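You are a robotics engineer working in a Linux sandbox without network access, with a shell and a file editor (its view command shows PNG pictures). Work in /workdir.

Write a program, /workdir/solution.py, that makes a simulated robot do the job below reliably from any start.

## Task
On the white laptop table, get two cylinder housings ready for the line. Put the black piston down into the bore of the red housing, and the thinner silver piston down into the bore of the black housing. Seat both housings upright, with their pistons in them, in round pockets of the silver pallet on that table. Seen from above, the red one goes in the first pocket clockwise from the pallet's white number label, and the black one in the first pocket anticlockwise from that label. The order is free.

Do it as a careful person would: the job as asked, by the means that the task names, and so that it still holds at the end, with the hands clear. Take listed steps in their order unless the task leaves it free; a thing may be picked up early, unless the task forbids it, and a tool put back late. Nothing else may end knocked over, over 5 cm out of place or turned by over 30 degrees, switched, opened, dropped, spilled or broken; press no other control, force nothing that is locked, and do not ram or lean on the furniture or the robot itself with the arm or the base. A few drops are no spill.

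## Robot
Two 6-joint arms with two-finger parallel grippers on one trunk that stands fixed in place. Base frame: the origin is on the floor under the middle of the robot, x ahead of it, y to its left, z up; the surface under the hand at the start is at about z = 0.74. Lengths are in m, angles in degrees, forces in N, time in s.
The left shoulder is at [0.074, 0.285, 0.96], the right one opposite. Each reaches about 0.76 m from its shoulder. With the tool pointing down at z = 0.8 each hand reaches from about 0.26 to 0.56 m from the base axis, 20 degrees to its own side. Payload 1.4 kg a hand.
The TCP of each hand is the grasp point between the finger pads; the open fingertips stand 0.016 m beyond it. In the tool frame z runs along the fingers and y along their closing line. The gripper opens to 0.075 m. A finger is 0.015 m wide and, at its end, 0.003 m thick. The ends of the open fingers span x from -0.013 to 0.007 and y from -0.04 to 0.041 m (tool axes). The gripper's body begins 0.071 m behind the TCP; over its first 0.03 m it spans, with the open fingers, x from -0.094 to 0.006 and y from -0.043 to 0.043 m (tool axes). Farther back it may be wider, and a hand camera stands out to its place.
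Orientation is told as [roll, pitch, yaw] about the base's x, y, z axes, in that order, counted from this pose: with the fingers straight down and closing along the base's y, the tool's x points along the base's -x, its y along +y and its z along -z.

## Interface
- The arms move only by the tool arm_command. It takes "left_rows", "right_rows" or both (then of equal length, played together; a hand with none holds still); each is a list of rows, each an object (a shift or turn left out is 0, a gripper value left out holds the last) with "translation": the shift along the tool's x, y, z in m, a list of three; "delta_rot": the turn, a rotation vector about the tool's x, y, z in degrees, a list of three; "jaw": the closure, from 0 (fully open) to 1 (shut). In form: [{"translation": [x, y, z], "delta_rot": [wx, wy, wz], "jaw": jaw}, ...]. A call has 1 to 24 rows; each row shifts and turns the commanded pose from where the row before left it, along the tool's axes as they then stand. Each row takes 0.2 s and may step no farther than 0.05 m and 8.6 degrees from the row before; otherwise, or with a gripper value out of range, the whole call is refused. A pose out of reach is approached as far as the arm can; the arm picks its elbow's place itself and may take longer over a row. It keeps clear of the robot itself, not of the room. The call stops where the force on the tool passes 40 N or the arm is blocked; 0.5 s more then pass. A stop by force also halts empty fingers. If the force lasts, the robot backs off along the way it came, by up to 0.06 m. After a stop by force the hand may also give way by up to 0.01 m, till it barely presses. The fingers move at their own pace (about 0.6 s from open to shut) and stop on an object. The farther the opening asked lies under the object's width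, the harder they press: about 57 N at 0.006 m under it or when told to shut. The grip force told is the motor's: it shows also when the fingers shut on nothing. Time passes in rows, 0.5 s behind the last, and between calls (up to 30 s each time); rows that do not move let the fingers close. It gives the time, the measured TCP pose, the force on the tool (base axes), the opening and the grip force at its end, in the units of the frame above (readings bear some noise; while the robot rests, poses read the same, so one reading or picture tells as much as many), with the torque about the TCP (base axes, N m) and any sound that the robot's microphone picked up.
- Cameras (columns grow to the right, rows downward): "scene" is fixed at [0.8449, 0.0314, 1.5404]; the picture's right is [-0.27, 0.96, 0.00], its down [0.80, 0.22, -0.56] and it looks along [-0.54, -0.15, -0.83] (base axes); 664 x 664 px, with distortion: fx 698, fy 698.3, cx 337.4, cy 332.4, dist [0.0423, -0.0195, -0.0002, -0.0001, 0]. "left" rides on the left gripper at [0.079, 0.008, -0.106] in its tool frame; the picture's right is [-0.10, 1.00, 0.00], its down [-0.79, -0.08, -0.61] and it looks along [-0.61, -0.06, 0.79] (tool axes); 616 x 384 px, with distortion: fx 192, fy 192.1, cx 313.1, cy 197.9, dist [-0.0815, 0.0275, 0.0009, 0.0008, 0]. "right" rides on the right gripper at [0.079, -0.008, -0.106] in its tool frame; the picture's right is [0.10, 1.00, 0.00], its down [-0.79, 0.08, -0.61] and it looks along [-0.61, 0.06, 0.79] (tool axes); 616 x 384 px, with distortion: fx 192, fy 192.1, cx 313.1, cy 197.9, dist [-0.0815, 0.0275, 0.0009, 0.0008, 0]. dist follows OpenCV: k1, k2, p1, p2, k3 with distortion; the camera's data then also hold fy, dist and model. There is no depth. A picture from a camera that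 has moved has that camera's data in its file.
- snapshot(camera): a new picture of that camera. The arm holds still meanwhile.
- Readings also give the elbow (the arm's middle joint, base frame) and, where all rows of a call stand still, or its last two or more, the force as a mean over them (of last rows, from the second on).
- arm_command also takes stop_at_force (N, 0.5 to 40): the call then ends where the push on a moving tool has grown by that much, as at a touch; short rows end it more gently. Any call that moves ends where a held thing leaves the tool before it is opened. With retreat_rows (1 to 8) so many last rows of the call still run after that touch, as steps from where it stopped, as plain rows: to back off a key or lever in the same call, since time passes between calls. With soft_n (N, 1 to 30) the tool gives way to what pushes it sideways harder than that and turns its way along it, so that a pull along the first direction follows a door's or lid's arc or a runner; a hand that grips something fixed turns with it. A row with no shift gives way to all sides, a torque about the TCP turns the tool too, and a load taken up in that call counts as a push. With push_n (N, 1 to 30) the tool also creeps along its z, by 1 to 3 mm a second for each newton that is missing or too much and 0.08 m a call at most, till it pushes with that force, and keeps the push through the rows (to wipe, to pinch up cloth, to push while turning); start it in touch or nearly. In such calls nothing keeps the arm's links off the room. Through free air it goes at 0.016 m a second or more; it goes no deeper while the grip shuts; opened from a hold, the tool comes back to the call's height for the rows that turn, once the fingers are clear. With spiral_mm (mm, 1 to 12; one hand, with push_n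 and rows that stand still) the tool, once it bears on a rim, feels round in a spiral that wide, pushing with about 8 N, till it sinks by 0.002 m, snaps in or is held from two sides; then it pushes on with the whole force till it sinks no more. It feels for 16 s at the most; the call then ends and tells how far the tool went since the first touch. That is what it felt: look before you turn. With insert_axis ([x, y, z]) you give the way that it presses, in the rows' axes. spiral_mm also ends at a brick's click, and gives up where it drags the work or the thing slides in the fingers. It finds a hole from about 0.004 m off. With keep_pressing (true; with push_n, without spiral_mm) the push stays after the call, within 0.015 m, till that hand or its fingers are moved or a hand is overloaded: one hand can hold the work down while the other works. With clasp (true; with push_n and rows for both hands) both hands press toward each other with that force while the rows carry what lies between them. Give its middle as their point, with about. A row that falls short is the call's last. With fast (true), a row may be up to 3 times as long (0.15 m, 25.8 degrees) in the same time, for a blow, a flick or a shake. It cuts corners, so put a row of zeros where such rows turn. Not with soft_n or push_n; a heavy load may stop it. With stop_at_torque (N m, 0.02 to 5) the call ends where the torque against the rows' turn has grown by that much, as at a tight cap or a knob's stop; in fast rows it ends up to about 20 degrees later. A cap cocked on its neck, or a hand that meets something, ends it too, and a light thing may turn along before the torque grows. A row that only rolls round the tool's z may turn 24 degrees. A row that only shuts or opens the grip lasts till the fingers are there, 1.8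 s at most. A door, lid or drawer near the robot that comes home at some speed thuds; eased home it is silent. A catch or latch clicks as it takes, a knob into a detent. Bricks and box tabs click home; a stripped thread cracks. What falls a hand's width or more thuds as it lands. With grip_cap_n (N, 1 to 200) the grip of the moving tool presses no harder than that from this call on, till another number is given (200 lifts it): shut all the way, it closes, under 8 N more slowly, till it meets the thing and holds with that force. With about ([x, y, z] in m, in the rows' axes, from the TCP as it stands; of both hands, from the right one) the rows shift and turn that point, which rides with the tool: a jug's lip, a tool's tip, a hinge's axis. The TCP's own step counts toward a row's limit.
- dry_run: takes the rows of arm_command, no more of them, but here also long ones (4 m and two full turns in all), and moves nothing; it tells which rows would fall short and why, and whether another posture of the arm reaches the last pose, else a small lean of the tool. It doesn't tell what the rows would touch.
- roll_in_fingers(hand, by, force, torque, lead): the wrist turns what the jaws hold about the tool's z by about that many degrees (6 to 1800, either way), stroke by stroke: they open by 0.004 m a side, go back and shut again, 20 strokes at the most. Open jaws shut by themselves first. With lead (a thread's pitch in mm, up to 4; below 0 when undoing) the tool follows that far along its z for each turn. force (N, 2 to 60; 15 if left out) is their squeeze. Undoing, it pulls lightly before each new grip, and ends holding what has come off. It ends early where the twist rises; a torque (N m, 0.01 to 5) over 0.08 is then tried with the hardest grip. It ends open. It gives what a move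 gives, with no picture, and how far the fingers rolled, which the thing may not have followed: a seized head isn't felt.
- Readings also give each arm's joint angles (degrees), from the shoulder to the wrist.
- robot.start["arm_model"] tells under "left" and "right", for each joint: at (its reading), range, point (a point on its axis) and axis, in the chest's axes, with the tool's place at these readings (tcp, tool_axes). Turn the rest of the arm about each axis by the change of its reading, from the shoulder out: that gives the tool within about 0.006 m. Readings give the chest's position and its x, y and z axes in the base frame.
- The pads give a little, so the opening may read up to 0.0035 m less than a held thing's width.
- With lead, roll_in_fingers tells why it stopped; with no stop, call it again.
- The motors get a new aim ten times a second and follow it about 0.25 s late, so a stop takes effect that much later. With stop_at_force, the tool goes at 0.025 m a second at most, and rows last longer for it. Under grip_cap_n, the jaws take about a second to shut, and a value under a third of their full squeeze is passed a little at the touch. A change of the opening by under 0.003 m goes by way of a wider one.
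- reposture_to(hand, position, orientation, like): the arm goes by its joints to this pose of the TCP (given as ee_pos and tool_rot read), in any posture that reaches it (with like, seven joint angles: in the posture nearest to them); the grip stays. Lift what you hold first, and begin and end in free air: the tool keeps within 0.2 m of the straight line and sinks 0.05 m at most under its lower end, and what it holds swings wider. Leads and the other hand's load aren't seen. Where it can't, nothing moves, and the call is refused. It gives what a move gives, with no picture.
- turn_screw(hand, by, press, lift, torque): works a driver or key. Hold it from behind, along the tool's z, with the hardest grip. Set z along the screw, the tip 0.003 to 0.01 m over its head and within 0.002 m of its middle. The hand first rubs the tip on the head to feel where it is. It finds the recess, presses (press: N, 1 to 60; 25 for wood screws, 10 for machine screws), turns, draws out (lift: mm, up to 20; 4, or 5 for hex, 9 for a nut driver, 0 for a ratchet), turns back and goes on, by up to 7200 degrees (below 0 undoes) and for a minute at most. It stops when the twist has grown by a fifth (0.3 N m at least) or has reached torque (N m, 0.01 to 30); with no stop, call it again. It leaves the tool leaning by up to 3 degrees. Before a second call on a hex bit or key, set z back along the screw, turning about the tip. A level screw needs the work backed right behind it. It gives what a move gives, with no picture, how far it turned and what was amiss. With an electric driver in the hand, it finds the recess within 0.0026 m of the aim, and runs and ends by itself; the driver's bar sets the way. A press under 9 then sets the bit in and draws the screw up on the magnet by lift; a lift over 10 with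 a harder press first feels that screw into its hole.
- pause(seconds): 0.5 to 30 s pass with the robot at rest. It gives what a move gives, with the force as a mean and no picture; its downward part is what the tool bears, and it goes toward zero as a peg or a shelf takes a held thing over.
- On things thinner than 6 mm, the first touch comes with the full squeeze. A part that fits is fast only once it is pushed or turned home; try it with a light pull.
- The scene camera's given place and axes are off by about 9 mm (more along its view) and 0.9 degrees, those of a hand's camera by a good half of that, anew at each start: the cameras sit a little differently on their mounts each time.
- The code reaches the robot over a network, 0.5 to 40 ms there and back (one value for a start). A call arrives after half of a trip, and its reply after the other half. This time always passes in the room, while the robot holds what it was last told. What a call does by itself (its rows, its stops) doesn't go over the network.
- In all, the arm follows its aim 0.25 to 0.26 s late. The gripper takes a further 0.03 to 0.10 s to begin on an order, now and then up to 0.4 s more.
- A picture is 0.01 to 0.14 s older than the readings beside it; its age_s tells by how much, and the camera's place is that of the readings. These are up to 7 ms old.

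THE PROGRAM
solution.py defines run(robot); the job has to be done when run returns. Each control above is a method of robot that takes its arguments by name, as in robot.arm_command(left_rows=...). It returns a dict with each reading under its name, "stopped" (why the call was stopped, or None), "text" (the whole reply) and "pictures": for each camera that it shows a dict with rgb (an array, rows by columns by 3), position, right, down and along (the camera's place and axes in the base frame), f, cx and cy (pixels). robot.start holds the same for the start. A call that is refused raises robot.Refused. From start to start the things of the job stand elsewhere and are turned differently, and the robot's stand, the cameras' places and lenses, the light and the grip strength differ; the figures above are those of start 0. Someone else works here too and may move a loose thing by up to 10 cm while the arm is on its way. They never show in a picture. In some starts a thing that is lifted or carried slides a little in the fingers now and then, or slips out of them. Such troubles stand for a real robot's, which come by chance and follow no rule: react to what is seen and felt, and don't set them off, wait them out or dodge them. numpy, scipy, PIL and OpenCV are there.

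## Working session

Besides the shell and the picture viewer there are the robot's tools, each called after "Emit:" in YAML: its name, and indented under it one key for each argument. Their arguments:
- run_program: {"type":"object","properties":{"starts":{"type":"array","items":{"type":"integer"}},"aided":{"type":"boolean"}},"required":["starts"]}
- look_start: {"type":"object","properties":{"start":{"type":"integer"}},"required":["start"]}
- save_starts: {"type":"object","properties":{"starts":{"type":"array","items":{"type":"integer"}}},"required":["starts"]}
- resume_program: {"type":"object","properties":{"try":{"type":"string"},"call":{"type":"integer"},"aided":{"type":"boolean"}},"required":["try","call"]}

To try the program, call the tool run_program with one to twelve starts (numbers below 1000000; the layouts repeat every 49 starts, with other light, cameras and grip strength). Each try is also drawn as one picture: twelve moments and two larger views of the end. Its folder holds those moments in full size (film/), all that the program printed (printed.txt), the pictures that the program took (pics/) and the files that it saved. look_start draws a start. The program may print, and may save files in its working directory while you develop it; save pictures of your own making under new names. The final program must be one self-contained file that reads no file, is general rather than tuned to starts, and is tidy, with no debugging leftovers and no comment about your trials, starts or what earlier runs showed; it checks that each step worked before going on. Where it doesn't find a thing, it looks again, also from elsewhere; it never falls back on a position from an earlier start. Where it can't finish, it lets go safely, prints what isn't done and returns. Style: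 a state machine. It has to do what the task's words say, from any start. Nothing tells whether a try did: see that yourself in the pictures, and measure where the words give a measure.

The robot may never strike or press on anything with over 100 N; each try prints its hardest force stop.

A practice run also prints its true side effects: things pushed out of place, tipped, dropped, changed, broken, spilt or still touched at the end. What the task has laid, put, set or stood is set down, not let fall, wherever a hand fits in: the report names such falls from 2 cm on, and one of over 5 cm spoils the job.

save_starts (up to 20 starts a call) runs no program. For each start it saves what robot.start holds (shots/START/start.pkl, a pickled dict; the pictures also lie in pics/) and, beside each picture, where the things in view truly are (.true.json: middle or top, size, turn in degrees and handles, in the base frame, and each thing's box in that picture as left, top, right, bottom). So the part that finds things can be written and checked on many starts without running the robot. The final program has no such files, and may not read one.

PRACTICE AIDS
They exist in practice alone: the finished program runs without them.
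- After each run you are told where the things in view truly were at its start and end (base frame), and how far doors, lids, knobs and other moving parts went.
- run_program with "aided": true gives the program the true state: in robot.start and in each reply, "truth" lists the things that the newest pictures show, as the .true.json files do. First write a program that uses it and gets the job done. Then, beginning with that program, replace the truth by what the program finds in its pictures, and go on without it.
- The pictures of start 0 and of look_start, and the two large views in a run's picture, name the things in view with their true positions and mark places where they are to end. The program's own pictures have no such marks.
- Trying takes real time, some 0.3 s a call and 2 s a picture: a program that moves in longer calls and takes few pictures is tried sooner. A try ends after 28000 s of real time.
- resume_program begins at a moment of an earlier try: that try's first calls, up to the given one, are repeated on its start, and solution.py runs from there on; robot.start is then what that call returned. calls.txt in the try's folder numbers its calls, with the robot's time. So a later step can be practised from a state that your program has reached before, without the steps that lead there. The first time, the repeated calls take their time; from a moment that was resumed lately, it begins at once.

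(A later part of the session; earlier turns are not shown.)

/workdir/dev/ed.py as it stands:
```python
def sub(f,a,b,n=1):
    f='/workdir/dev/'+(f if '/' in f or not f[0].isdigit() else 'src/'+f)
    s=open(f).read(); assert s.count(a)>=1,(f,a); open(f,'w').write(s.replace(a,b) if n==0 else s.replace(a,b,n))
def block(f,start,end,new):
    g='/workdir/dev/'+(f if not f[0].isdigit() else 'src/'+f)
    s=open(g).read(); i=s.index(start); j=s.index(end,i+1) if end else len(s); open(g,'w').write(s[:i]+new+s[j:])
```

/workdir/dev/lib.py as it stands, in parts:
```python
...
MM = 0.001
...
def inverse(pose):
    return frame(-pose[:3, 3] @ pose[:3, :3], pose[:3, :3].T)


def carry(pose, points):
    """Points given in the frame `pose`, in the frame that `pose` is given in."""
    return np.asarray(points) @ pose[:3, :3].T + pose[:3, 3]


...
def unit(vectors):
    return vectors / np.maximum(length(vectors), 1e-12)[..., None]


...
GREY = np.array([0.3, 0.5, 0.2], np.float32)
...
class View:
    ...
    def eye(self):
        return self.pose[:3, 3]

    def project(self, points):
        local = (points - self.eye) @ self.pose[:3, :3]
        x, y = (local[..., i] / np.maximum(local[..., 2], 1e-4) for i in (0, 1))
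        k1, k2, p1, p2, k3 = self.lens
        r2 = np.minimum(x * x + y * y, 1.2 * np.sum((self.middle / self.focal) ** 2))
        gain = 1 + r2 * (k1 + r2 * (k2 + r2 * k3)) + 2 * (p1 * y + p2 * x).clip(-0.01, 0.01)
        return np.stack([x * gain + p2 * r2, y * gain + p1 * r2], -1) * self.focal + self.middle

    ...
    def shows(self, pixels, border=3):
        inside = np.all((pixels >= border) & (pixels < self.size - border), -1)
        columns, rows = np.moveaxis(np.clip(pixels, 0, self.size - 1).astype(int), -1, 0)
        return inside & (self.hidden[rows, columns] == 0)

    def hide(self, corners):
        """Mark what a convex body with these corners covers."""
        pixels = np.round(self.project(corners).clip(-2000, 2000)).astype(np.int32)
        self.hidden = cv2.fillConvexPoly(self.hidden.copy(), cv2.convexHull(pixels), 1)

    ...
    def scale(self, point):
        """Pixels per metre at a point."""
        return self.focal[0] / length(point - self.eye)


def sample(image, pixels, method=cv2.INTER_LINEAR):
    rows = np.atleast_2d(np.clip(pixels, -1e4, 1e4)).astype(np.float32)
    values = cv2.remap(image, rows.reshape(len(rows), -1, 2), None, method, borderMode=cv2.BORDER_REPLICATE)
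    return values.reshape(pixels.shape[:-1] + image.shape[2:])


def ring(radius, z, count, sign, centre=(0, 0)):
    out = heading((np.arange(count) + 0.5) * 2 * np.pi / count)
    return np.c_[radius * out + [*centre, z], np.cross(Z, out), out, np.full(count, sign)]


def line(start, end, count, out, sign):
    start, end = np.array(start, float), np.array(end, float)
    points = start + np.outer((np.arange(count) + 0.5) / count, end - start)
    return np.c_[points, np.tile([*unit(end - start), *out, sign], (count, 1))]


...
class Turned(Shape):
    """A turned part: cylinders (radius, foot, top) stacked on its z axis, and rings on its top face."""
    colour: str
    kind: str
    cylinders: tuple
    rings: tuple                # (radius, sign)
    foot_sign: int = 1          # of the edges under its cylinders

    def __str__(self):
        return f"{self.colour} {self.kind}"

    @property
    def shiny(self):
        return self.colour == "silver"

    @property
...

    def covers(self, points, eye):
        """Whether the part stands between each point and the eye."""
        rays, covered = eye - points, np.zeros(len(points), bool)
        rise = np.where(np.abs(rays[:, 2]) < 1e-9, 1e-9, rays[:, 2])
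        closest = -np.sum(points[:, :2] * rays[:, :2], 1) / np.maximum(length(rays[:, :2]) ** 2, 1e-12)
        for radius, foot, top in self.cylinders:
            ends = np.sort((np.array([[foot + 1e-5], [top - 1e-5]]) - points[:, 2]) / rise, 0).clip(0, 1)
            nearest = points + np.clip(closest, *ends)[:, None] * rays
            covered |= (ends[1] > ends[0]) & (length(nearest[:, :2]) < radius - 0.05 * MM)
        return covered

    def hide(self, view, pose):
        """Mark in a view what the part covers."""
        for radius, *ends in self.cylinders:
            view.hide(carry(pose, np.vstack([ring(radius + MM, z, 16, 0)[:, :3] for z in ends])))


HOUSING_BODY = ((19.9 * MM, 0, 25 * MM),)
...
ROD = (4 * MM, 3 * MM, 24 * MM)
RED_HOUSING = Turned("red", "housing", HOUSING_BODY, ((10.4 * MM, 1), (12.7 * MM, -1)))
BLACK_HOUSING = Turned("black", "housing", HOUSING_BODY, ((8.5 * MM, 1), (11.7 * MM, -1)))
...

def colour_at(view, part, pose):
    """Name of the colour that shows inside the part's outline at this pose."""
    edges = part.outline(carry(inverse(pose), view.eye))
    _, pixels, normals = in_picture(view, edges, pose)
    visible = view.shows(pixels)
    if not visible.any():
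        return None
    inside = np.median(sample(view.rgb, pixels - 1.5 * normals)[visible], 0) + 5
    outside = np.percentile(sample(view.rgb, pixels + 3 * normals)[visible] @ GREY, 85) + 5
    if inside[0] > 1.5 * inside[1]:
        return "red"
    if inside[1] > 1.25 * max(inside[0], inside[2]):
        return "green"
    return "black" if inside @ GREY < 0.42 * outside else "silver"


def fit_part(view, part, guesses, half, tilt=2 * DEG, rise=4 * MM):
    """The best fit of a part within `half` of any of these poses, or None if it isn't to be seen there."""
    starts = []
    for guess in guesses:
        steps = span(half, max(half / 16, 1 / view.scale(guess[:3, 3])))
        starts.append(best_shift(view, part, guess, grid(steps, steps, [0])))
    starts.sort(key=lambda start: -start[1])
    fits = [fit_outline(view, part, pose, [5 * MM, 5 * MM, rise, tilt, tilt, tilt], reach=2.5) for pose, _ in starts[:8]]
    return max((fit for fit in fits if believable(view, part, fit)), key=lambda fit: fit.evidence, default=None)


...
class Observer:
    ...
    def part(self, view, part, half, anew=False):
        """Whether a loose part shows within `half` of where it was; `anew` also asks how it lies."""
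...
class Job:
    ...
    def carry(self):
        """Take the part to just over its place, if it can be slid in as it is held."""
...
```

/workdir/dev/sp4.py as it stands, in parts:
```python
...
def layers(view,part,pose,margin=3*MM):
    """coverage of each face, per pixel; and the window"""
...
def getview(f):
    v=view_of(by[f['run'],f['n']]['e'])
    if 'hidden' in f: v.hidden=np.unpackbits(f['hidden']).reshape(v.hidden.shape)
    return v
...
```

```bash
cd /workdir/dev; cat sp4.py; echo -----; cat sp5.py; echo -----; cat sp6.py; echo ------; cat sp3.py; echo -----; cat ds.py; echo; cat viz.py; cat ed.py; cat build.py
```

```text
from ds import *
by={(d['run'],d['n']):d for d in dataset()}
T=pickle.load(open('/tmp/true.pkl','rb'));F=pickle.load(open('false0.pkl','rb'))+pickle.load(open('false1.pkl','rb'))
def layers(view,part,pose,margin=3*MM):
    """coverage of each face, per pixel; and the window"""
    eye=carry(inverse(pose),view.eye);faces=[]
    circ=lambda r,z:ring(r,z,20,0)[:,:3]
    for i,(r,foot,top) in sorted(enumerate(part.cylinders),reverse=eye[2]<part.cylinders[0][2]):
        faces.append((1+2*i,np.vstack([circ(r,foot),circ(r,top)])))
        if eye[2]>top or eye[2]<foot: faces.append((2+2*i,circ(r,top if eye[2]>top else foot)))
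    if eye[2]>part.height and part.rings: faces.append((5,circ(part.rings[0][0],part.height)))
    px=[view.project(carry(pose,f)) for _,f in faces];allp=np.vstack(px);m=max(2.5,margin*view.scale(pose[:3,3]))
    lo=np.floor(allp.min(0)-m-1);size=(np.ceil(allp.max(0)+m+1)-lo).astype(int)
    lab=np.zeros(size[::-1]*4,np.uint8)
    for (k,_),p in zip(faces,px): cv2.fillConvexPoly(lab,cv2.convexHull(np.round(((p-lo+.5)*4-.5)*16).astype(np.int32)),k,cv2.LINE_8,4)
    B=np.array([cv2.GaussianBlur(cv2.resize(np.float32(lab==k),tuple(size),interpolation=cv2.INTER_AREA),(0,0),.7) for k in range(6)])
    pix=lo+np.stack(np.meshgrid(np.arange(size[0]),np.arange(size[1])),-1)
    near=cv2.distanceTransform(np.uint8(B[0]>.5),cv2.DIST_L2,3)<=m
    w=near&view.shows(pix,1)
    return B[:,w].T,sample(view.rgb,pix)[w],pix[w]
def getview(f):
    v=view_of(by[f['run'],f['n']]['e'])
    if 'hidden' in f: v.hidden=np.unpackbits(f['hidden']).reshape(v.hidden.shape)
    return v
if __name__=='__main__':
  for name in ('silver piston','black piston','black housing'):
    P=NAMED[name];M=[]
    for f in T:
        if f['part']!=name or f['sup']<.4 or f['dist']>.25: continue
        B,rgb,pix=layers(getview(f),P,f['pose']);g=np.log(rgb@GREY+10)
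        A=np.c_[B,pix-pix.mean(0)];c=np.linalg.lstsq(np.r_[A,np.c_[-.3*np.ones(5),.3*np.eye(5),np.zeros((5,2))]],np.r_[g,np.zeros(5)],rcond=None)[0]
        M.append(np.r_[c[1:6]-c[0],np.std(g-A@c),1-np.var(g-A@c)/np.var(g)])
    print(name,len(M));print(np.percentile(M,[2,10,50,90,98],0))
-----
from sp4 import *
SH={'silver piston':[0,-.29,0,-.3,.05,-.7],'black piston':[0,-1,-.9,-1,-1,-1],'black housing':[0,-1,-1,0,0,-1],'red housing':[0,1,1,1,1,1]}
def feats(f):
    P=NAMED[f['part']];B,rgb,pix=layers(getview(f),P,f['pose']);g=np.log(rgb@GREY+10)
    if P.colour=='red': g=np.log((rgb[:,0]+10)/(rgb[:,1]+10))
    if P.colour=='black': g=np.minimum(g,np.median(g[B[:,0]>.9])+.1) if (B[:,0]>.9).any() else g
    t=B@SH[f['part']];A=np.c_[np.ones(len(g)),pix-pix.mean(0)] if P.shiny else np.ones((len(g),1))
    r=lambda x:x-A@np.linalg.lstsq(A,x,rcond=None)[0]
    g2,t2=r(g),r(t);ncc=g2@t2/length(g2)/length(t2);gain=g2@t2/(t2@t2)
    c=np.linalg.lstsq(np.r_[np.c_[B,A[:,1:]],np.c_[-np.ones(5),np.eye(5),np.zeros((5,A.shape[1]-1))]],np.r_[g,np.zeros(5)],rcond=None)[0];res=g-np.c_[B,A[:,1:]]@c
    chroma=np.log(rgb+10);chroma=(chroma-chroma.mean(1,keepdims=True)).std(0).max()
    return [f['sup'],ncc,gain,1-res.var()/g2.var(),res.std(),chroma]
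out={}
for name in ('silver piston','black piston','black housing','red housing'):
    print(name,'sup ncc gain R2 res chroma')
    for lab,S in (('true',[f for f in T if f['part']==name and f['sup']>.25]),('false up',[f for f in F if f['part']==name and f['kind']=='up']),('false other',[f for f in F if f['part']==name and f['kind']=='other'])):
        if not S: continue
        M=np.array([feats(f) for f in S]);out[name,lab]=(S,M)
        print(' ',lab,len(S));print(np.percentile(M,[1,5,25,50] if lab=='true' else [50,90,97,100],0))
pickle.dump(out,open('/tmp/sp5.pkl','wb'))
-----
from sp4 import *
from PIL import Image
out=pickle.load(open('/tmp/sp5.pkl','rb'));ims=[];ims2=[]
for (name,lab),(S,M) in out.items():
    sup,ncc,gain,R2,res,chroma=M.T
    ok=(sup>.33)&(ncc>.55)&(res<.2) if name=='silver piston' else (ncc>.68)&(gain>1) if name=='black piston' else (ncc>.6)&(gain>1.1) if name=='black housing' else ncc>.6
    print(name,lab,ok.sum(),len(ok))
    for i in np.flatnonzero(ok if lab!='true' else ~ok):
        f=S[i];im=show(getview(f),[(NAMED[name],f['pose'])],size=150,pad=6).copy()
        cv2.putText(im,f"{name[0]}{name.split()[1][0]} s{sup[i]:.2f} n{ncc[i]:.2f}",(2,12),0,.45,(255,255,0),1);cv2.putText(im,f"g{gain[i]:.1f} r{res[i]:.2f}",(2,145),0,.45,(255,255,0),1);(ims2 if lab=='true' else ims).append(im)
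for l in (ims,ims2):
    while len(l)%8: l.append(0*l[0])
ims=ims[:24]+ims2[:24]
Image.fromarray(np.vstack([np.hstack(ims[i:i+8]) for i in range(0,len(ims),8)])).save('/tmp/a.png')
------
"""true fits of each part in hand views"""
from ds import *
D=dataset();out=[]
for d in D:
    e=d['e']
    if e['kind']=='scene' or d['run']=='012_start0': continue
    v=view_of(e);W=restore(e)[1]
    for P in PARTS:
        if str(P) not in d['now'] or (e['part']==str(P) and e['hold'] is not None): continue
        c,tilt=d['now'][str(P)]
        if c[2]>.757 or tilt>3 or not v.shows(v.project(c),12) or length(c-v.eye)>.4 or W.screened(v.eye,c,W.pallet_block()): continue
        clear=v.without((o,at) for o,at in W.parts.items() if o!=P and length(at[:3,3]-v.eye)<length(c-v.eye))
        steps=span(.014,max(.014/16,1/v.scale(c)))
        g,_=best_shift(clear,P,P.resting(c,Z,TABLE_Z),grid(steps,steps,[0]))
        f=fit_outline(clear,P,g,[5*MM,5*MM,4*MM]+[2*DEG]*3,reach=2.5)
        if f.seen>.5: out.append(dict(run=d['run'],n=d['n'],part=str(P),floor=TABLE_Z,kind='true',pose=f.pose,sup=f.support,ev=f.evidence,seen=f.seen,hidden=np.packbits(clear.hidden),dist=length(c-v.eye)))
pickle.dump(out,open('/tmp/true.pkl','wb'));print(len(out))
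-----
"""dataset: every logged hand look with the true places of parts, mapped into the program's world frame"""
from viz import *
import glob,sys
def build():
    D=[]
    for run in [r.split('/')[-2] for r in sorted(glob.glob('/workdir/runs/*/log.pkl'))]:
        if int(run[:3])<12: continue
        L=[e for e in looks(run) if e.get('cell') is not None and e.get('truth')]
        if not L: continue
        last={};M=None
        for e in L:
            if run=='017_start8' and e['n']>51: continue
            t=tr(e,'carrier pallet')
            if M is None and t and e['pallet'] is not None: M=e['pallet']@inverse(frame([*t['centre'][:2],.781],turn(t['yaw']*DEG*Z)))
            if M is None: continue
            now={}
            for p in PARTS:
                t=true_part(e,p)
                if t: last[str(p)]=now[str(p)]=(carry(M,t['centre']),t['tilt'])
            D.append(dict(run=run,n=e['n'],now=now,last=dict(last),e=e))
    pickle.dump(D,open('/tmp/ds.pkl','wb'));print(len(D))
def dataset(): return pickle.load(open('/tmp/ds.pkl','rb'))
if __name__=='__main__': build()

from lib import *
from common import montage,load,truth
import pickle
np.set_printoptions(precision=2,suppress=True,linewidth=200)
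def show(view,items,size=300,pad=8,gain=None,box=None):
    U=[];W=[]
    for shape,pose in items:
        e=shape.outline(carry(inverse(pose),view.eye));P,uv,n=in_picture(view,e,pose)
        off,st=nearest_steps(view.light@shape.channel,uv,n,e[:,9],1.5)
        U.append(uv);W.append(np.where(view.shows(uv),st**2/(st**2+shape.faint**2)/(1+(off/.375)**2),-1))
    uv=np.vstack(U);w=np.concatenate(W)
    c=(uv.min(0)+uv.max(0))/2;h=(uv.max(0)-uv.min(0)).max()/2+pad
    if box: c,h=np.array(box[:2]),box[2]
    z=size/(2*h);lo=c-h
    im=cv2.warpAffine(view.rgb,np.float32([[z,0,-lo[0]*z],[0,z,-lo[1]*z]]),(size,size),flags=cv2.INTER_CUBIC).clip(0,255)
    im=(255*(im/255)**.6 if gain is None else np.clip(150+(im/(np.median(im.reshape(-1,3),0)+1)-1)*150*gain,0,255)).astype(np.uint8)
    for a,k in zip(uv,w): cv2.circle(im,tuple(((a-lo)*z*8).clip(-1e5,1e5).astype(int)),8,(0,255,0) if k>.3 else (255,0,0) if k>=0 else (0,0,255),-1,cv2.LINE_AA,3)
    return im

def view_of(e):
    v=View.__new__(View);vars(v).update(e['view']);v.rgb=e['rgb'].astype(np.float32);v.light=(v.rgb/255)**GAMMA;v.smoothed=functools.cache(lambda c:cv2.GaussianBlur(v.rgb@np.float32(c),(0,0),.8));return v
def log(run): return pickle.load(open(f'/workdir/runs/{run}/log.pkl','rb'))
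NAMED={str(p):p for p in PARTS}
def looks(run): return [e for e in log(run) if e['k']=='look']
def tr(e,name,k=0):
    t=[t for t in e['truth'] if t['name']==name]
    return t[k] if len(t)>k else None
def restore(e):
    A=Arm.__new__(Arm);A.side=e['kind'];A.read=e['read'];A.width=e['width'];A.mount=e['mount'];A.offsets=e['offsets'].copy();A.doubt=e['doubt'].copy();A.shoulder=e['shoulder']
    W=World();W.cell=e['cell'];W.pallet=e['pallet'];W.parts={NAMED[k]:v for k,v in e['parts'].items()};W.placed={NAMED[k] for k in e['placed']}
    return A,W,view_of(e)
def true_part(e,part):
    ts=e['truth'] or []
    name={'black housing':'small-bore housing','black piston':'large piston','silver piston':'small piston'}.get(str(part),'large-bore housing')
    c=[t for t in ts if t['name']==name]
    if name=='large-bore housing':
        r=tr(e,'housing red')
        if r is None: return None if part==RED_HOUSING or len(c)!=1 else c[0]
        near=[t for t in c if length(np.subtract(t['centre'],r['top']))<.02]
        c=near if part==RED_HOUSING else [t for t in c if t not in near]
    return c[0] if c else None
def sub(f,a,b,n=1):
    f='/workdir/dev/'+(f if '/' in f or not f[0].isdigit() else 'src/'+f)
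    s=open(f).read(); assert s.count(a)>=1,(f,a); open(f,'w').write(s.replace(a,b) if n==0 else s.replace(a,b,n))
def block(f,start,end,new):
    g='/workdir/dev/'+(f if not f[0].isdigit() else 'src/'+f)
    s=open(g).read(); i=s.index(start); j=s.index(end,i+1) if end else len(s); open(g,'w').write(s[:i]+new+s[j:])
import glob,sys
parts=sorted(glob.glob('/workdir/dev/src/*.py'))
tail=[a for a in sys.argv[1:] if a.endswith('.py')]
if tail and '--job' not in sys.argv: parts=[p for p in parts if 'job' not in p]
text='\n\n'.join(open(p).read().rstrip('\n')+'\n' for p in parts)
open('/workdir/dev/lib.py','w').write('\n\n'.join(open(p).read().rstrip('\n')+'\n' for p in sorted(glob.glob('/workdir/dev/src/*.py'))))
for t in tail: text+='\n\n'+open(t).read()
if '--lib' not in sys.argv: open('/workdir/solution.py','w').write(text)
```

```bash
cd /workdir/dev; echo -----; cat d4.py; echo -----; cat g5.py; echo ----; cat pl.py; echo; ls /workdir; ls /workdir/shots | wc -l; ls /workdir/tries 2>/dev/null | tail -30
```

```text
-----
from viz import *
from r2 import room
import time,sys
C=pickle.load(open('cells.pkl','rb'))
def true_parts(T):
    o={}
    c=lambda t:np.array(t.get('centre',t.get('top')))
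    for p,n in ((BLACK_HOUSING,'small-bore housing'),(BLACK_PISTON,'large piston'),(SILVER_PISTON,'small piston')):
        if n in T: o[p]=T[n][0]
    for t in T.get('large-bore housing',[]):
        o[RED_HOUSING if 'housing red' in T and length((c(t)-c(T['housing red'][0]))[:2])<.005 else SILVER_HOUSING]=t
    return o
def inside(poly,p,m): return cv2.pointPolygonTest(np.float32(poly),(float(p[0]),float(p[1])),True)>m
if __name__=='__main__':
  for s in range(int(sys.argv[1]),60,2):
    cam,cell,pal=C[s];T=truth(s);v=View(load(s)['pictures']['scene'],cam);tp=true_parts(T)
    def possible(p):
        q=carry(inverse(cell),p);r=carry(inverse(pal),p)
        return inside(Cell.table,q,0) and not inside(Cell.laptop,q,-.005) and (np.abs(r[:2])>Pallet.half_size).any()
    known=[];o=f'{s:2d}';t0=time.time()
    for part in PARTS:
        if part not in tp: o+=' | ?';continue
        def ok(p): return possible(p) and all(length((p-x)[:2])>r+.004 for x,r in known)
        f=search_part(v,part,carry(cell,Cell.work_middle),.4,TABLE_Z,ok);t=np.array(tp[part]['centre'])
        if not f: o+=' |! none';continue
        known.append((part.middle(f.pose),part.radius));d=length((part.middle(f.pose)-t)[:2]);ti=tilt_of(f.pose)/DEG
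        flag='!' if d>.04 or abs(ti-tp[part]['tilt'])>10 else ' '
        o+=f" |{flag}{d*1000:3.0f} {f.support:.2f} {f.evidence:2.0f}"+(f" t{ti:.0f}/{tp[part]['tilt']}" if ti>8 or tp[part]['tilt']>8 else '')
    if '!' in o or ' t' in o: print(o,f'{time.time()-t0:.0f}s',flush=True)
-----
from pl import *
import lib
from scipy.spatial.transform import Rotation as Ro
LOW=np.array([-140,-85,26,-88,-86,-118])*DEG;HIGH=np.array([140,115,170,88,86,118])*DEG
def gaps(A,solids,post,opening):
    links=link_frames(A.base,post)
    fingers = [(FINGER_SPHERES + [0, opening / 2, 0, 0]) * [1, side, 1, 1] for side in (-1, 1)]
    camera = np.r_[carry(A.mount, CAMERA_SPHERE[:3]), CAMERA_SPHERE[3]]
    forearm = [(x, 0, FOREARM[2], 0.038) for x in np.linspace(0, FOREARM[0], 9)]
    wrist = [(0, 0, 0, 0.042)] + [(WRIST_LINK, 0, z, 0.036) for z in (0, 0.03, 0.058)]
    groups={'fing':(links[-1],np.vstack(fingers)),'body':(links[-1],HAND_SPHERES),'cam':(links[-1],camera[None]),'fore':(links[2],np.array(forearm)),'wrist':(links[3],np.array(wrist))}
    return {k:np.array([(s.distance(o[:,None]+sp[:,:3]@ax.swapaxes(1,2))-sp[:,3]).min(1) for s in solids]) for k,((o,ax),sp) in groups.items()}
def tools(pose,Rs,px,bite,below=4*MM): return frame(carry(pose,(24*MM-below)*Z)-Rs@np.array([px,0,16*MM-bite]),Rs)
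if __name__=='__main__':
  rng=np.random.default_rng(0);R0=Ro.random(200000,random_state=0).as_matrix();R0=R0[R0[:,2,2]<-.05]
  for s in map(int,sys.argv[1:]):
    W=world_of(s);R=Fake(s);A=Arm(R,'left' if s==38 else 'right');part=SILVER_PISTON;pose=W.parts[part]
    F=W.furniture();solids=[TABLE,F[0],F[1],Solid(W.parts[SILVER_HOUSING]@frame(.0125*Z),np.array([.02,.02,.0125]),True)];names=['table','base','lid','sh']
    print(s,(carry(inverse(W.cell),pose[:3,3])/MM).round())
    for lim in (8,16,25,35,45):
        Rs=R0
        for it in range(5):
            Rs=Rs[np.abs(Rs[:,2,1])<np.sin(lim*DEG)];T=tools(pose,Rs,0,4*MM);q=solve_joints(A.base,T);ok=((q>LOW)&(q<HIGH)).all(1);q,T,Rs=q[ok],T[ok],Rs[ok]
            if not len(q): break
            G=gaps(A,solids,q,.02);m=np.min([g.min(0)-(.004 if k in('fore','wrist') else 0) for k,g in G.items()],0);top=np.argsort(-m)[:30];i=top[0]
            Rs=np.r_[Rs[top],(Ro.from_rotvec(rng.normal(0,.05/(it+1),(1500,3))).as_matrix()@np.repeat(Rs[top],50,0)[:1500] if len(top)==30 else Rs[top])]
        if not len(q): print('  none');continue
        z=T[i,:3,2]@W.cell[:3,:3]
        print(f'  skew {np.arcsin(T[i,2,1])/DEG:.0f} lean {lean_of(T[i,2,:3])/DEG:.0f} gap {m[i]/MM:.0f} tilt {np.arccos(-z[2])/DEG:.0f} toward {bearing(z)/DEG:.0f} q',(q[i]/DEG).round(),{k:(names[int(g[:,i].argmin())],int(g[:,i].min()/MM)) for k,g in G.items() if g[:,i].min()<m[i]+.006},'cam',(carry(inverse(W.cell),(T[i]@A.mount)[:3,3])/MM).round(),flush=True)
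----
from d4 import *
class Fake:
    Refused=Exception
    def __init__(s,k): s.start=load(k)
def world_of(s):
    cam,cell,pal=C[s];T=truth(s);W=World();W.cell=shifted(room(T),.74*Z) if 'laptop lid' in T else cell
    if 'carrier pallet' in T: t=T['carrier pallet'][0];W.pallet=frame([*t['centre'][:2],.781],turn(t['yaw']*DEG*Z))
    else: W.pallet=levelled(pal,.781)
    v=View(load(s)['pictures']['scene'],cam)
    for p,t in true_parts(T).items():
        ax=Z
        if t['tilt']>8:
            f=search_part(v,p,np.array(t['centre']),.03,TABLE_Z,lambda p:True);ax=f.pose[:3,2]
        W.parts[p]=p.resting(t['centre'],ax,TABLE_Z)
    return W
def plan_all(s):
    W=world_of(s);R=Fake(s);arms=[Arm(R,'right'),Arm(R,'left')];o=f'{s:2d}';t0=time.time()
    base=arms[s==38].base;order=sorted((RED_HOUSING,BLACK_HOUSING),key=lambda p:-length((W.seat(p)[:3,3]-base)[:2]))+[BLACK_PISTON,SILVER_PISTON]
    for p in order:
        for A in (arms[::-1] if s==38 else arms):
            P=Planner(A,W);g=P.grasp(p)
            if g: break
        o+=f" |{p.colour[0]}{p.kind[0]}{'L' if A.side=='left' else ''} "
        if not g: o+='NONE'
        else:
            pose=W.parts[p];T=g.tool(p,pose);H=squared_up(p,inverse(T)@pose);sl=P.slide(p,H);q=solve_joints(A.base,T)/DEG
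            sk=np.arcsin(T[:3,1]@pose[:3,2])/DEG
            o+=f"c{g.cost:.1f} l{lean_of(H[:3,2])/DEG:.0f}"+(f" y{q[4]:.0f},{q[5]:.0f}" if abs(q[4])+abs(q[5])>30 else '')+(f" sk{sk:.0f}" if abs(sk)>3 else '')+(' b' if g.bite<.004 else '')
            if sl and sl.cost<DETOUR_COST+1: o+=(f" t{sl.tilt/DEG:.0f}" if round(sl.tilt/DEG) not in(8,20) else '')+(f" s{(sl.spin-sl.plane)/DEG:.0f}" if abs(sl.spin-sl.plane)>.1 else '')
            else: d=P.set_down(p,H);o+=f" DOWN t{tilt_of(d.pose)/DEG:.0f}"
        W.parts[p]=W.seat(p)
    print(o,f'{time.time()-t0:.0f}s',flush=True)
if __name__=='__main__':
    for s in (range(int(sys.argv[1]),49,2) if len(sys.argv)==2 else map(int,sys.argv[2:])): plan_all(s)

dev
pics
runs
shots
solution.py
start0
60
```

```bash
cd /workdir/dev; export OMP_NUM_THREADS=1; cp -r src bak/src_017; ls /tmp/ds.pkl /tmp/true.pkl; python build.py --lib
cat > sp7.py <<'E'
from sp4 import *
for name in ('silver housing','black housing','red housing'):
    P=NAMED[name];M=[]
    for f in T:
        if f['part']!=name or f['sup']<.4 or f['dist']>.25: continue
        B,rgb,pix=layers(getview(f),P,f['pose']);g=np.log(rgb@GREY+10) if name!='red housing' else np.log((rgb[:,0]+10)/(rgb[:,1]+10))
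        A=np.c_[B,pix-pix.mean(0)];c=np.linalg.lstsq(np.r_[A,np.c_[-.3*np.ones(5),.3*np.eye(5),np.zeros((5,2))]],np.r_[g,np.zeros(5)],rcond=None)[0]
        M.append(np.r_[c[1:6]-c[0],np.std(g-A@c),1-np.var(g-A@c)/np.var(g)])
    print(name,len(M));print(np.percentile(M,[2,10,50,90,98],0))
from collections import Counter
print(Counter((f['part'],f['kind']) for f in T+F))
E
python sp7.py
```

```text
/tmp/ds.pkl
/tmp/true.pkl
silver housing 133
[[-0.44 -0.49 -0.   -0.   -0.88  0.1   0.23]
 [-0.31 -0.42 -0.   -0.   -0.84  0.14  0.26]
 [-0.17 -0.29 -0.   -0.   -0.73  0.24  0.38]
 [-0.05 -0.15  0.    0.   -0.62  0.35  0.62]
 [ 0.04 -0.07  0.    0.   -0.57  0.39  0.84]]
black housing 68
[[-1.87 -2.   -0.   -0.   -2.66  0.27  0.64]
 [-1.62 -1.96 -0.   -0.   -2.59  0.29  0.69]
 [-1.08 -1.85 -0.    0.   -2.41  0.37  0.79]
 [-0.81 -1.64  0.    0.   -2.15  0.43  0.85]
 [-0.54 -1.55  0.    0.   -1.8   0.49  0.87]]
red housing 91
[[ 0.77  0.7  -0.   -0.    0.8   0.13  0.79]
 [ 0.88  0.98 -0.   -0.    1.27  0.14  0.81]
 [ 1.11  1.3  -0.   -0.    1.62  0.2   0.86]
 [ 1.23  1.44  0.    0.    1.7   0.24  0.9 ]
 [ 1.27  1.5   0.    0.    1.78  0.26  0.92]]
Counter({('silver piston', 'true'): 285, ('black piston', 'true'): 254, ('silver housing', 'true'): 217, ('silver piston', 'other'): 205, ('red housing', 'true'): 120, ('silver piston', 'up'): 103, ('black housing', 'true'): 89, ('black housing', 'other'): 27, ('black piston', 'other'): 27, ('black piston', 'up'): 5, ('black housing', 'up'): 1})
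```

```bash
cd /workdir/dev; export OMP_NUM_THREADS=1
cat > /tmp/e.py <<'E'
from ed import *
sub('30_shapes.py','''    rings: tuple                # (radius, sign)
''','''    rings: tuple                # (radius, sign)
    shades: tuple               # of its sides, its ends and what lies in each ring, against the surroundings
''')
sub('30_shapes.py','''    def covers(self, points, eye):''','''    def faces(self, eye):
        """The shade and the corners of each face that shows, the farthest first."""
        side, end, *inside = self.shades
        faces = []
        for radius, foot, top in sorted(self.cylinders, reverse=bool(eye[2] > self.cylinders[0][2])):
            faces.append((side, circles(radius, foot, top)))
            if not foot < eye[2] < top:
                faces.append((end, circles(radius, np.clip(eye[2], foot, top))))
        if eye[2] > self.height:
            faces += [(shade, circles(radius, self.height)) for (radius, _), shade in zip(self.rings, inside)][::-1]
        return faces

    def covers(self, points, eye):''')
sub('30_shapes.py','''view.hide(carry(pose, np.vstack([ring(radius + MM, z, 16, 0)[:, :3] for z in ends])))''','''view.hide(carry(pose, circles(radius + MM, *ends)))''')
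block('30_shapes.py','RED_HOUSING = ','PARTS =','''RED_HOUSING = Turned("red", "housing", HOUSING_BODY, ((10.4 * MM, 1), (12.7 * MM, -1)), (1.1, 1.3, 1.6, 1.3))
BLACK_HOUSING = Turned("black", "housing", HOUSING_BODY, ((8.5 * MM, 1), (11.7 * MM, -1)), (-1.3, -1.9, -2.4, -1.3))
SILVER_HOUSING = Turned("silver", "housing", HOUSING_BODY, ((10.4 * MM, 1), (12.7 * MM, -1)), (-0.2, -0.3, -0.8, 0))
BLACK_PISTON = Turned("black", "piston", ((10 * MM, 0, 3 * MM), ROD), (), (-1.6, -1.6))
SILVER_PISTON = Turned("silver", "piston", ((8 * MM, 0, 3 * MM), ROD), ((2.2 * MM, 1),), (-0.3, 0.03, -0.7))
''')
sub('20_edges.py','''def line(start''','''def circles(radius, *heights):
    """Points round the z axis at these heights."""
    return np.vstack([ring(radius, z, 20, 0)[:, :3] for z in heights])


def line(start''')
block('50_find.py','def colour_at','def fit_part','''def painted(view, part, pose):
    """The pixels in and around a part's outline, and the shade that the part would give each."""
    faces = [(shade, view.project(carry(pose, corners)).clip(-20, view.size + 20))
             for shade, corners in part.faces(carry(inverse(pose), view.eye))]
    corners, margin = np.vstack([corners for _, corners in faces]), np.clip(3 * MM * view.scale(pose[:3, 3]), 2.5, 12)
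    low = np.floor(corners.min(0) - margin - 1)
    columns, rows = np.ceil(corners.max(0) + margin + 1 - low).astype(int).tolist()
    canvas = np.zeros((4 * rows, 4 * columns, 2), np.float32)
    for shade, corners in faces:
        cv2.fillConvexPoly(canvas, cv2.convexHull(np.int32(4 * (corners - low) + 2)), (shade, 1))
    shades, covered = cv2.split(cv2.GaussianBlur(cv2.resize(canvas, (columns, rows), interpolation=cv2.INTER_AREA), (0, 0), 0.7))
    pixels = low + np.dstack(np.meshgrid(np.arange(columns), np.arange(rows)))
    used = (cv2.distanceTransform(np.uint8(covered < 0.5), cv2.DIST_L2, 3) <= margin) & view.shows(pixels, 1)
    return pixels[used], shades[used]


def likeness(view, part, pose):
    """How well the picture's shades agree with those of the part at this pose, up to 1; 0 for another colour."""
    pixels, shades = painted(view, part, pose)
    if len(pixels) < 20:
        return 0.0
    colours = sample(view.rgb, pixels) + 10
    seen = np.log(colours[:, 0] / colours[:, 1] if part.colour == "red" else colours @ GREY)
    trend = np.c_[np.ones(len(pixels)), (pixels - pixels.mean(0)) * part.shiny]
    seen, shades = (values - trend @ np.linalg.lstsq(trend, values, rcond=None)[0] for values in (seen, shades))
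    gain = seen @ shades / max(shades @ shades, 1e-9)
    if DEBUG: return unit(seen) @ unit(shades), gain, np.std(seen - gain * shades), np.log(colours[:,0]/colours[:,1]).std()
    return float(unit(seen) @ unit(shades))


''')
E
PYTHONPATH=. python /tmp/e.py; python build.py --lib
cat > sp8.py <<'E'
from sp4 import *
import lib;lib.DEBUG=True
out={}
for name,P in NAMED.items():
    print(name,'sup ncc gain res chroma')
    for lab,S in (('true',[f for f in T if f['part']==name and f['sup']>.25]),('false up',[f for f in F if f['part']==name and f['kind']=='up']),('false other',[f for f in F if f['part']==name and f['kind']=='other'])):
        if not S: continue
        M=np.array([np.r_[f['sup'],likeness(getview(f),P,f['pose'])] for f in S]);out[name,lab]=(S,M)
        print(' ',lab,len(S),*np.percentile(M,[1,5,50,98] if lab=='true' else [50,90,100],0))
pickle.dump(out,open('/tmp/sp8.pkl','wb'))
E
python sp8.py
```

```text
red housing sup ncc gain res chroma
  true 117 [0.39 0.8  0.59 0.15 0.37] [0.46 0.86 0.86 0.16 0.44] [0.69 0.91 1.04 0.21 0.53] [0.84 0.94 1.14 0.28 0.61]
black housing sup ncc gain res chroma
  true 86 [0.43 0.75 0.87 0.29 0.03] [0.53 0.78 0.9  0.29 0.04] [0.67 0.87 1.01 0.39 0.05] [0.8  0.92 1.12 0.57 0.15]
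  false up 1 [0.4  0.59 0.62 0.51 0.03] [0.4  0.59 0.62 0.51 0.03] [0.4  0.59 0.62 0.51 0.03]
  false other 27 [0.46 0.45 0.39 0.38 0.03] [0.51 0.68 0.75 0.52 0.13] [0.67 0.72 0.91 0.71 0.17]
silver housing sup ncc gain res chroma
  true 209 [0.36 0.4  0.62 0.12 0.01] [0.41 0.47 0.74 0.13 0.01] [0.53 0.62 0.95 0.22 0.01] [0.65 0.77 1.23 0.37 0.02]
black piston sup ncc gain res chroma
  true 239 [0.31 0.32 0.35 0.25 0.02] [0.56 0.84 0.92 0.26 0.03] [0.71 0.93 1.13 0.3  0.04] [0.8  0.96 1.33 0.5  0.11]
  false up 5 [0.41 0.41 0.31 0.44 0.03] [0.46 0.72 0.87 0.56 0.1 ] [0.48 0.76 0.92 0.6  0.14]
  false other 27 [0.45 0.51 0.38 0.41 0.02] [0.49 0.69 0.56 0.63 0.04] [0.62 0.85 0.83 0.8  0.08]
silver piston sup ncc gain res chroma
  true 271 [0.36 0.45 0.43 0.07 0.01] [0.4  0.6  0.64 0.07 0.01] [0.54 0.82 1.04 0.1  0.01] [0.62 0.92 1.51 0.16 0.02]
  false up 103 [0.34 0.22 0.46 0.28 0.02] [0.41 0.52 1.1  0.42 0.05] [0.46 0.66 4.49 0.65 0.28]
  false other 205 [0.38 0.09 0.27 0.3  0.02] [0.46 0.53 1.43 0.49 0.14] [0.68 0.75 2.1  0.66 0.68]
```

```bash
cd /workdir/dev; export OMP_NUM_THREADS=1
cat > /tmp/e.py <<'E'
from ed import *
block('50_find.py','def likeness','def fit_part','''def likeness(view, part, pose):
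    """How well the picture's brightness and redness agree with those of the part at this pose, up to 1."""
    pixels, shades = painted(view, part, pose)
    if len(pixels) < 20:
        return 0.0
    seen = np.log(sample(view.rgb, pixels) + 10) @ np.c_[GREY, X - Y]
    expected = np.outer(shades, (1, -1.1) if part.colour == "red" else (1, 0))
    trend = np.c_[np.ones(len(pixels)), (pixels - pixels.mean(0)) * part.shiny]
    seen, expected = (values - trend @ np.linalg.lstsq(trend, values, rcond=None)[0] for values in (seen, expected))
    return 2 * np.sum(seen * expected) / max(np.sum(seen ** 2 + expected ** 2), 1e-9)


''')
sub('30_shapes.py','(1.1, 1.3, 1.6, 1.3)','(-1.0, -1.2, -1.5, -1.2)')
E
PYTHONPATH=. python /tmp/e.py; python build.py --lib
cat > sp8.py <<'E'
from sp4 import *
out={}
for name,P in NAMED.items():
    print(name,'sup like sum')
    for lab,S in (('true',[f for f in T if f['part']==name and f['sup']>.25]),('false up',[f for f in F if f['part']==name and f['kind']=='up']),('false other',[f for f in F if f['part']==name and f['kind']=='other']),
        ('on others',[f for f in T if f['part']!=name and f['part'].split()[1]==P.kind and f['sup']>.4][::3])):
        if not S: continue
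        M=np.array([np.r_[f['sup'],likeness(getview(f),P,f['pose'])] for f in S]);M=np.c_[M,M.sum(1)];out[name,lab]=(S,M)
        print(' ',lab,len(S),*np.percentile(M,[1,5,25,50] if lab=='true' else [50,90,97,100],0))
pickle.dump(out,open('/tmp/sp8.pkl','wb'))
E
python sp8.py
```

```text
red housing sup like sum
  true 117 [0.39 0.6  1.14] [0.46 0.75 1.23] [0.63 0.82 1.46] [0.69 0.85 1.54]
  on others 97 [0.55 0.27 0.82] [0.68 0.57 1.26] [0.74 0.59 1.3 ] [0.84 0.61 1.41]
black housing sup like sum
  true 86 [0.43 0.72 1.26] [0.53 0.75 1.29] [0.61 0.81 1.43] [0.67 0.85 1.5 ]
  false up 1 [0.4  0.59 0.99] [0.4  0.59 0.99] [0.4  0.59 0.99] [0.4  0.59 0.99]
  false other 27 [0.46 0.45 0.88] [0.51 0.67 1.17] [0.55 0.7  1.2 ] [0.67 0.72 1.21]
  on others 106 [0.59 0.39 0.96] [0.75 0.52 1.27] [0.81 0.54 1.33] [0.82 0.57 1.35]
silver housing sup like sum
  true 209 [0.36 0.31 0.68] [0.41 0.4  0.84] [0.47 0.5  0.99] [0.53 0.56 1.1 ]
  on others 67 [0.68 0.28 0.97] [0.8  0.35 1.09] [0.84 0.36 1.16] [0.85 0.38 1.17]
black piston sup like sum
  true 239 [0.31 0.3  0.64] [0.56 0.83 1.39] [0.68 0.89 1.58] [0.71 0.9  1.61]
  false up 5 [0.41 0.39 0.8 ] [0.46 0.7  1.16] [0.48 0.73 1.21] [0.48 0.74 1.22]
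  false other 27 [0.45 0.48 0.93] [0.49 0.66 1.16] [0.56 0.71 1.26] [0.62 0.78 1.31]
  on others 86 [0.54 0.31 0.86] [0.59 0.43 0.99] [0.61 0.47 1.03] [0.65 0.7  1.3 ]
silver piston sup like sum
  true 271 [0.36 0.44 0.83] [0.4  0.59 1.06] [0.5  0.72 1.22] [0.54 0.79 1.33]
  false up 103 [0.34 0.15 0.49] [0.41 0.41 0.8 ] [0.43 0.56 0.9 ] [0.46 0.65 1.01]
  false other 205 [0.38 0.06 0.46] [0.46 0.38 0.76] [0.51 0.52 0.9 ] [0.68 0.63 1.07]
  on others 78 [0.71 0.26 0.98] [0.75 0.29 1.02] [0.8  0.32 1.04] [0.82 0.33 1.08]
```

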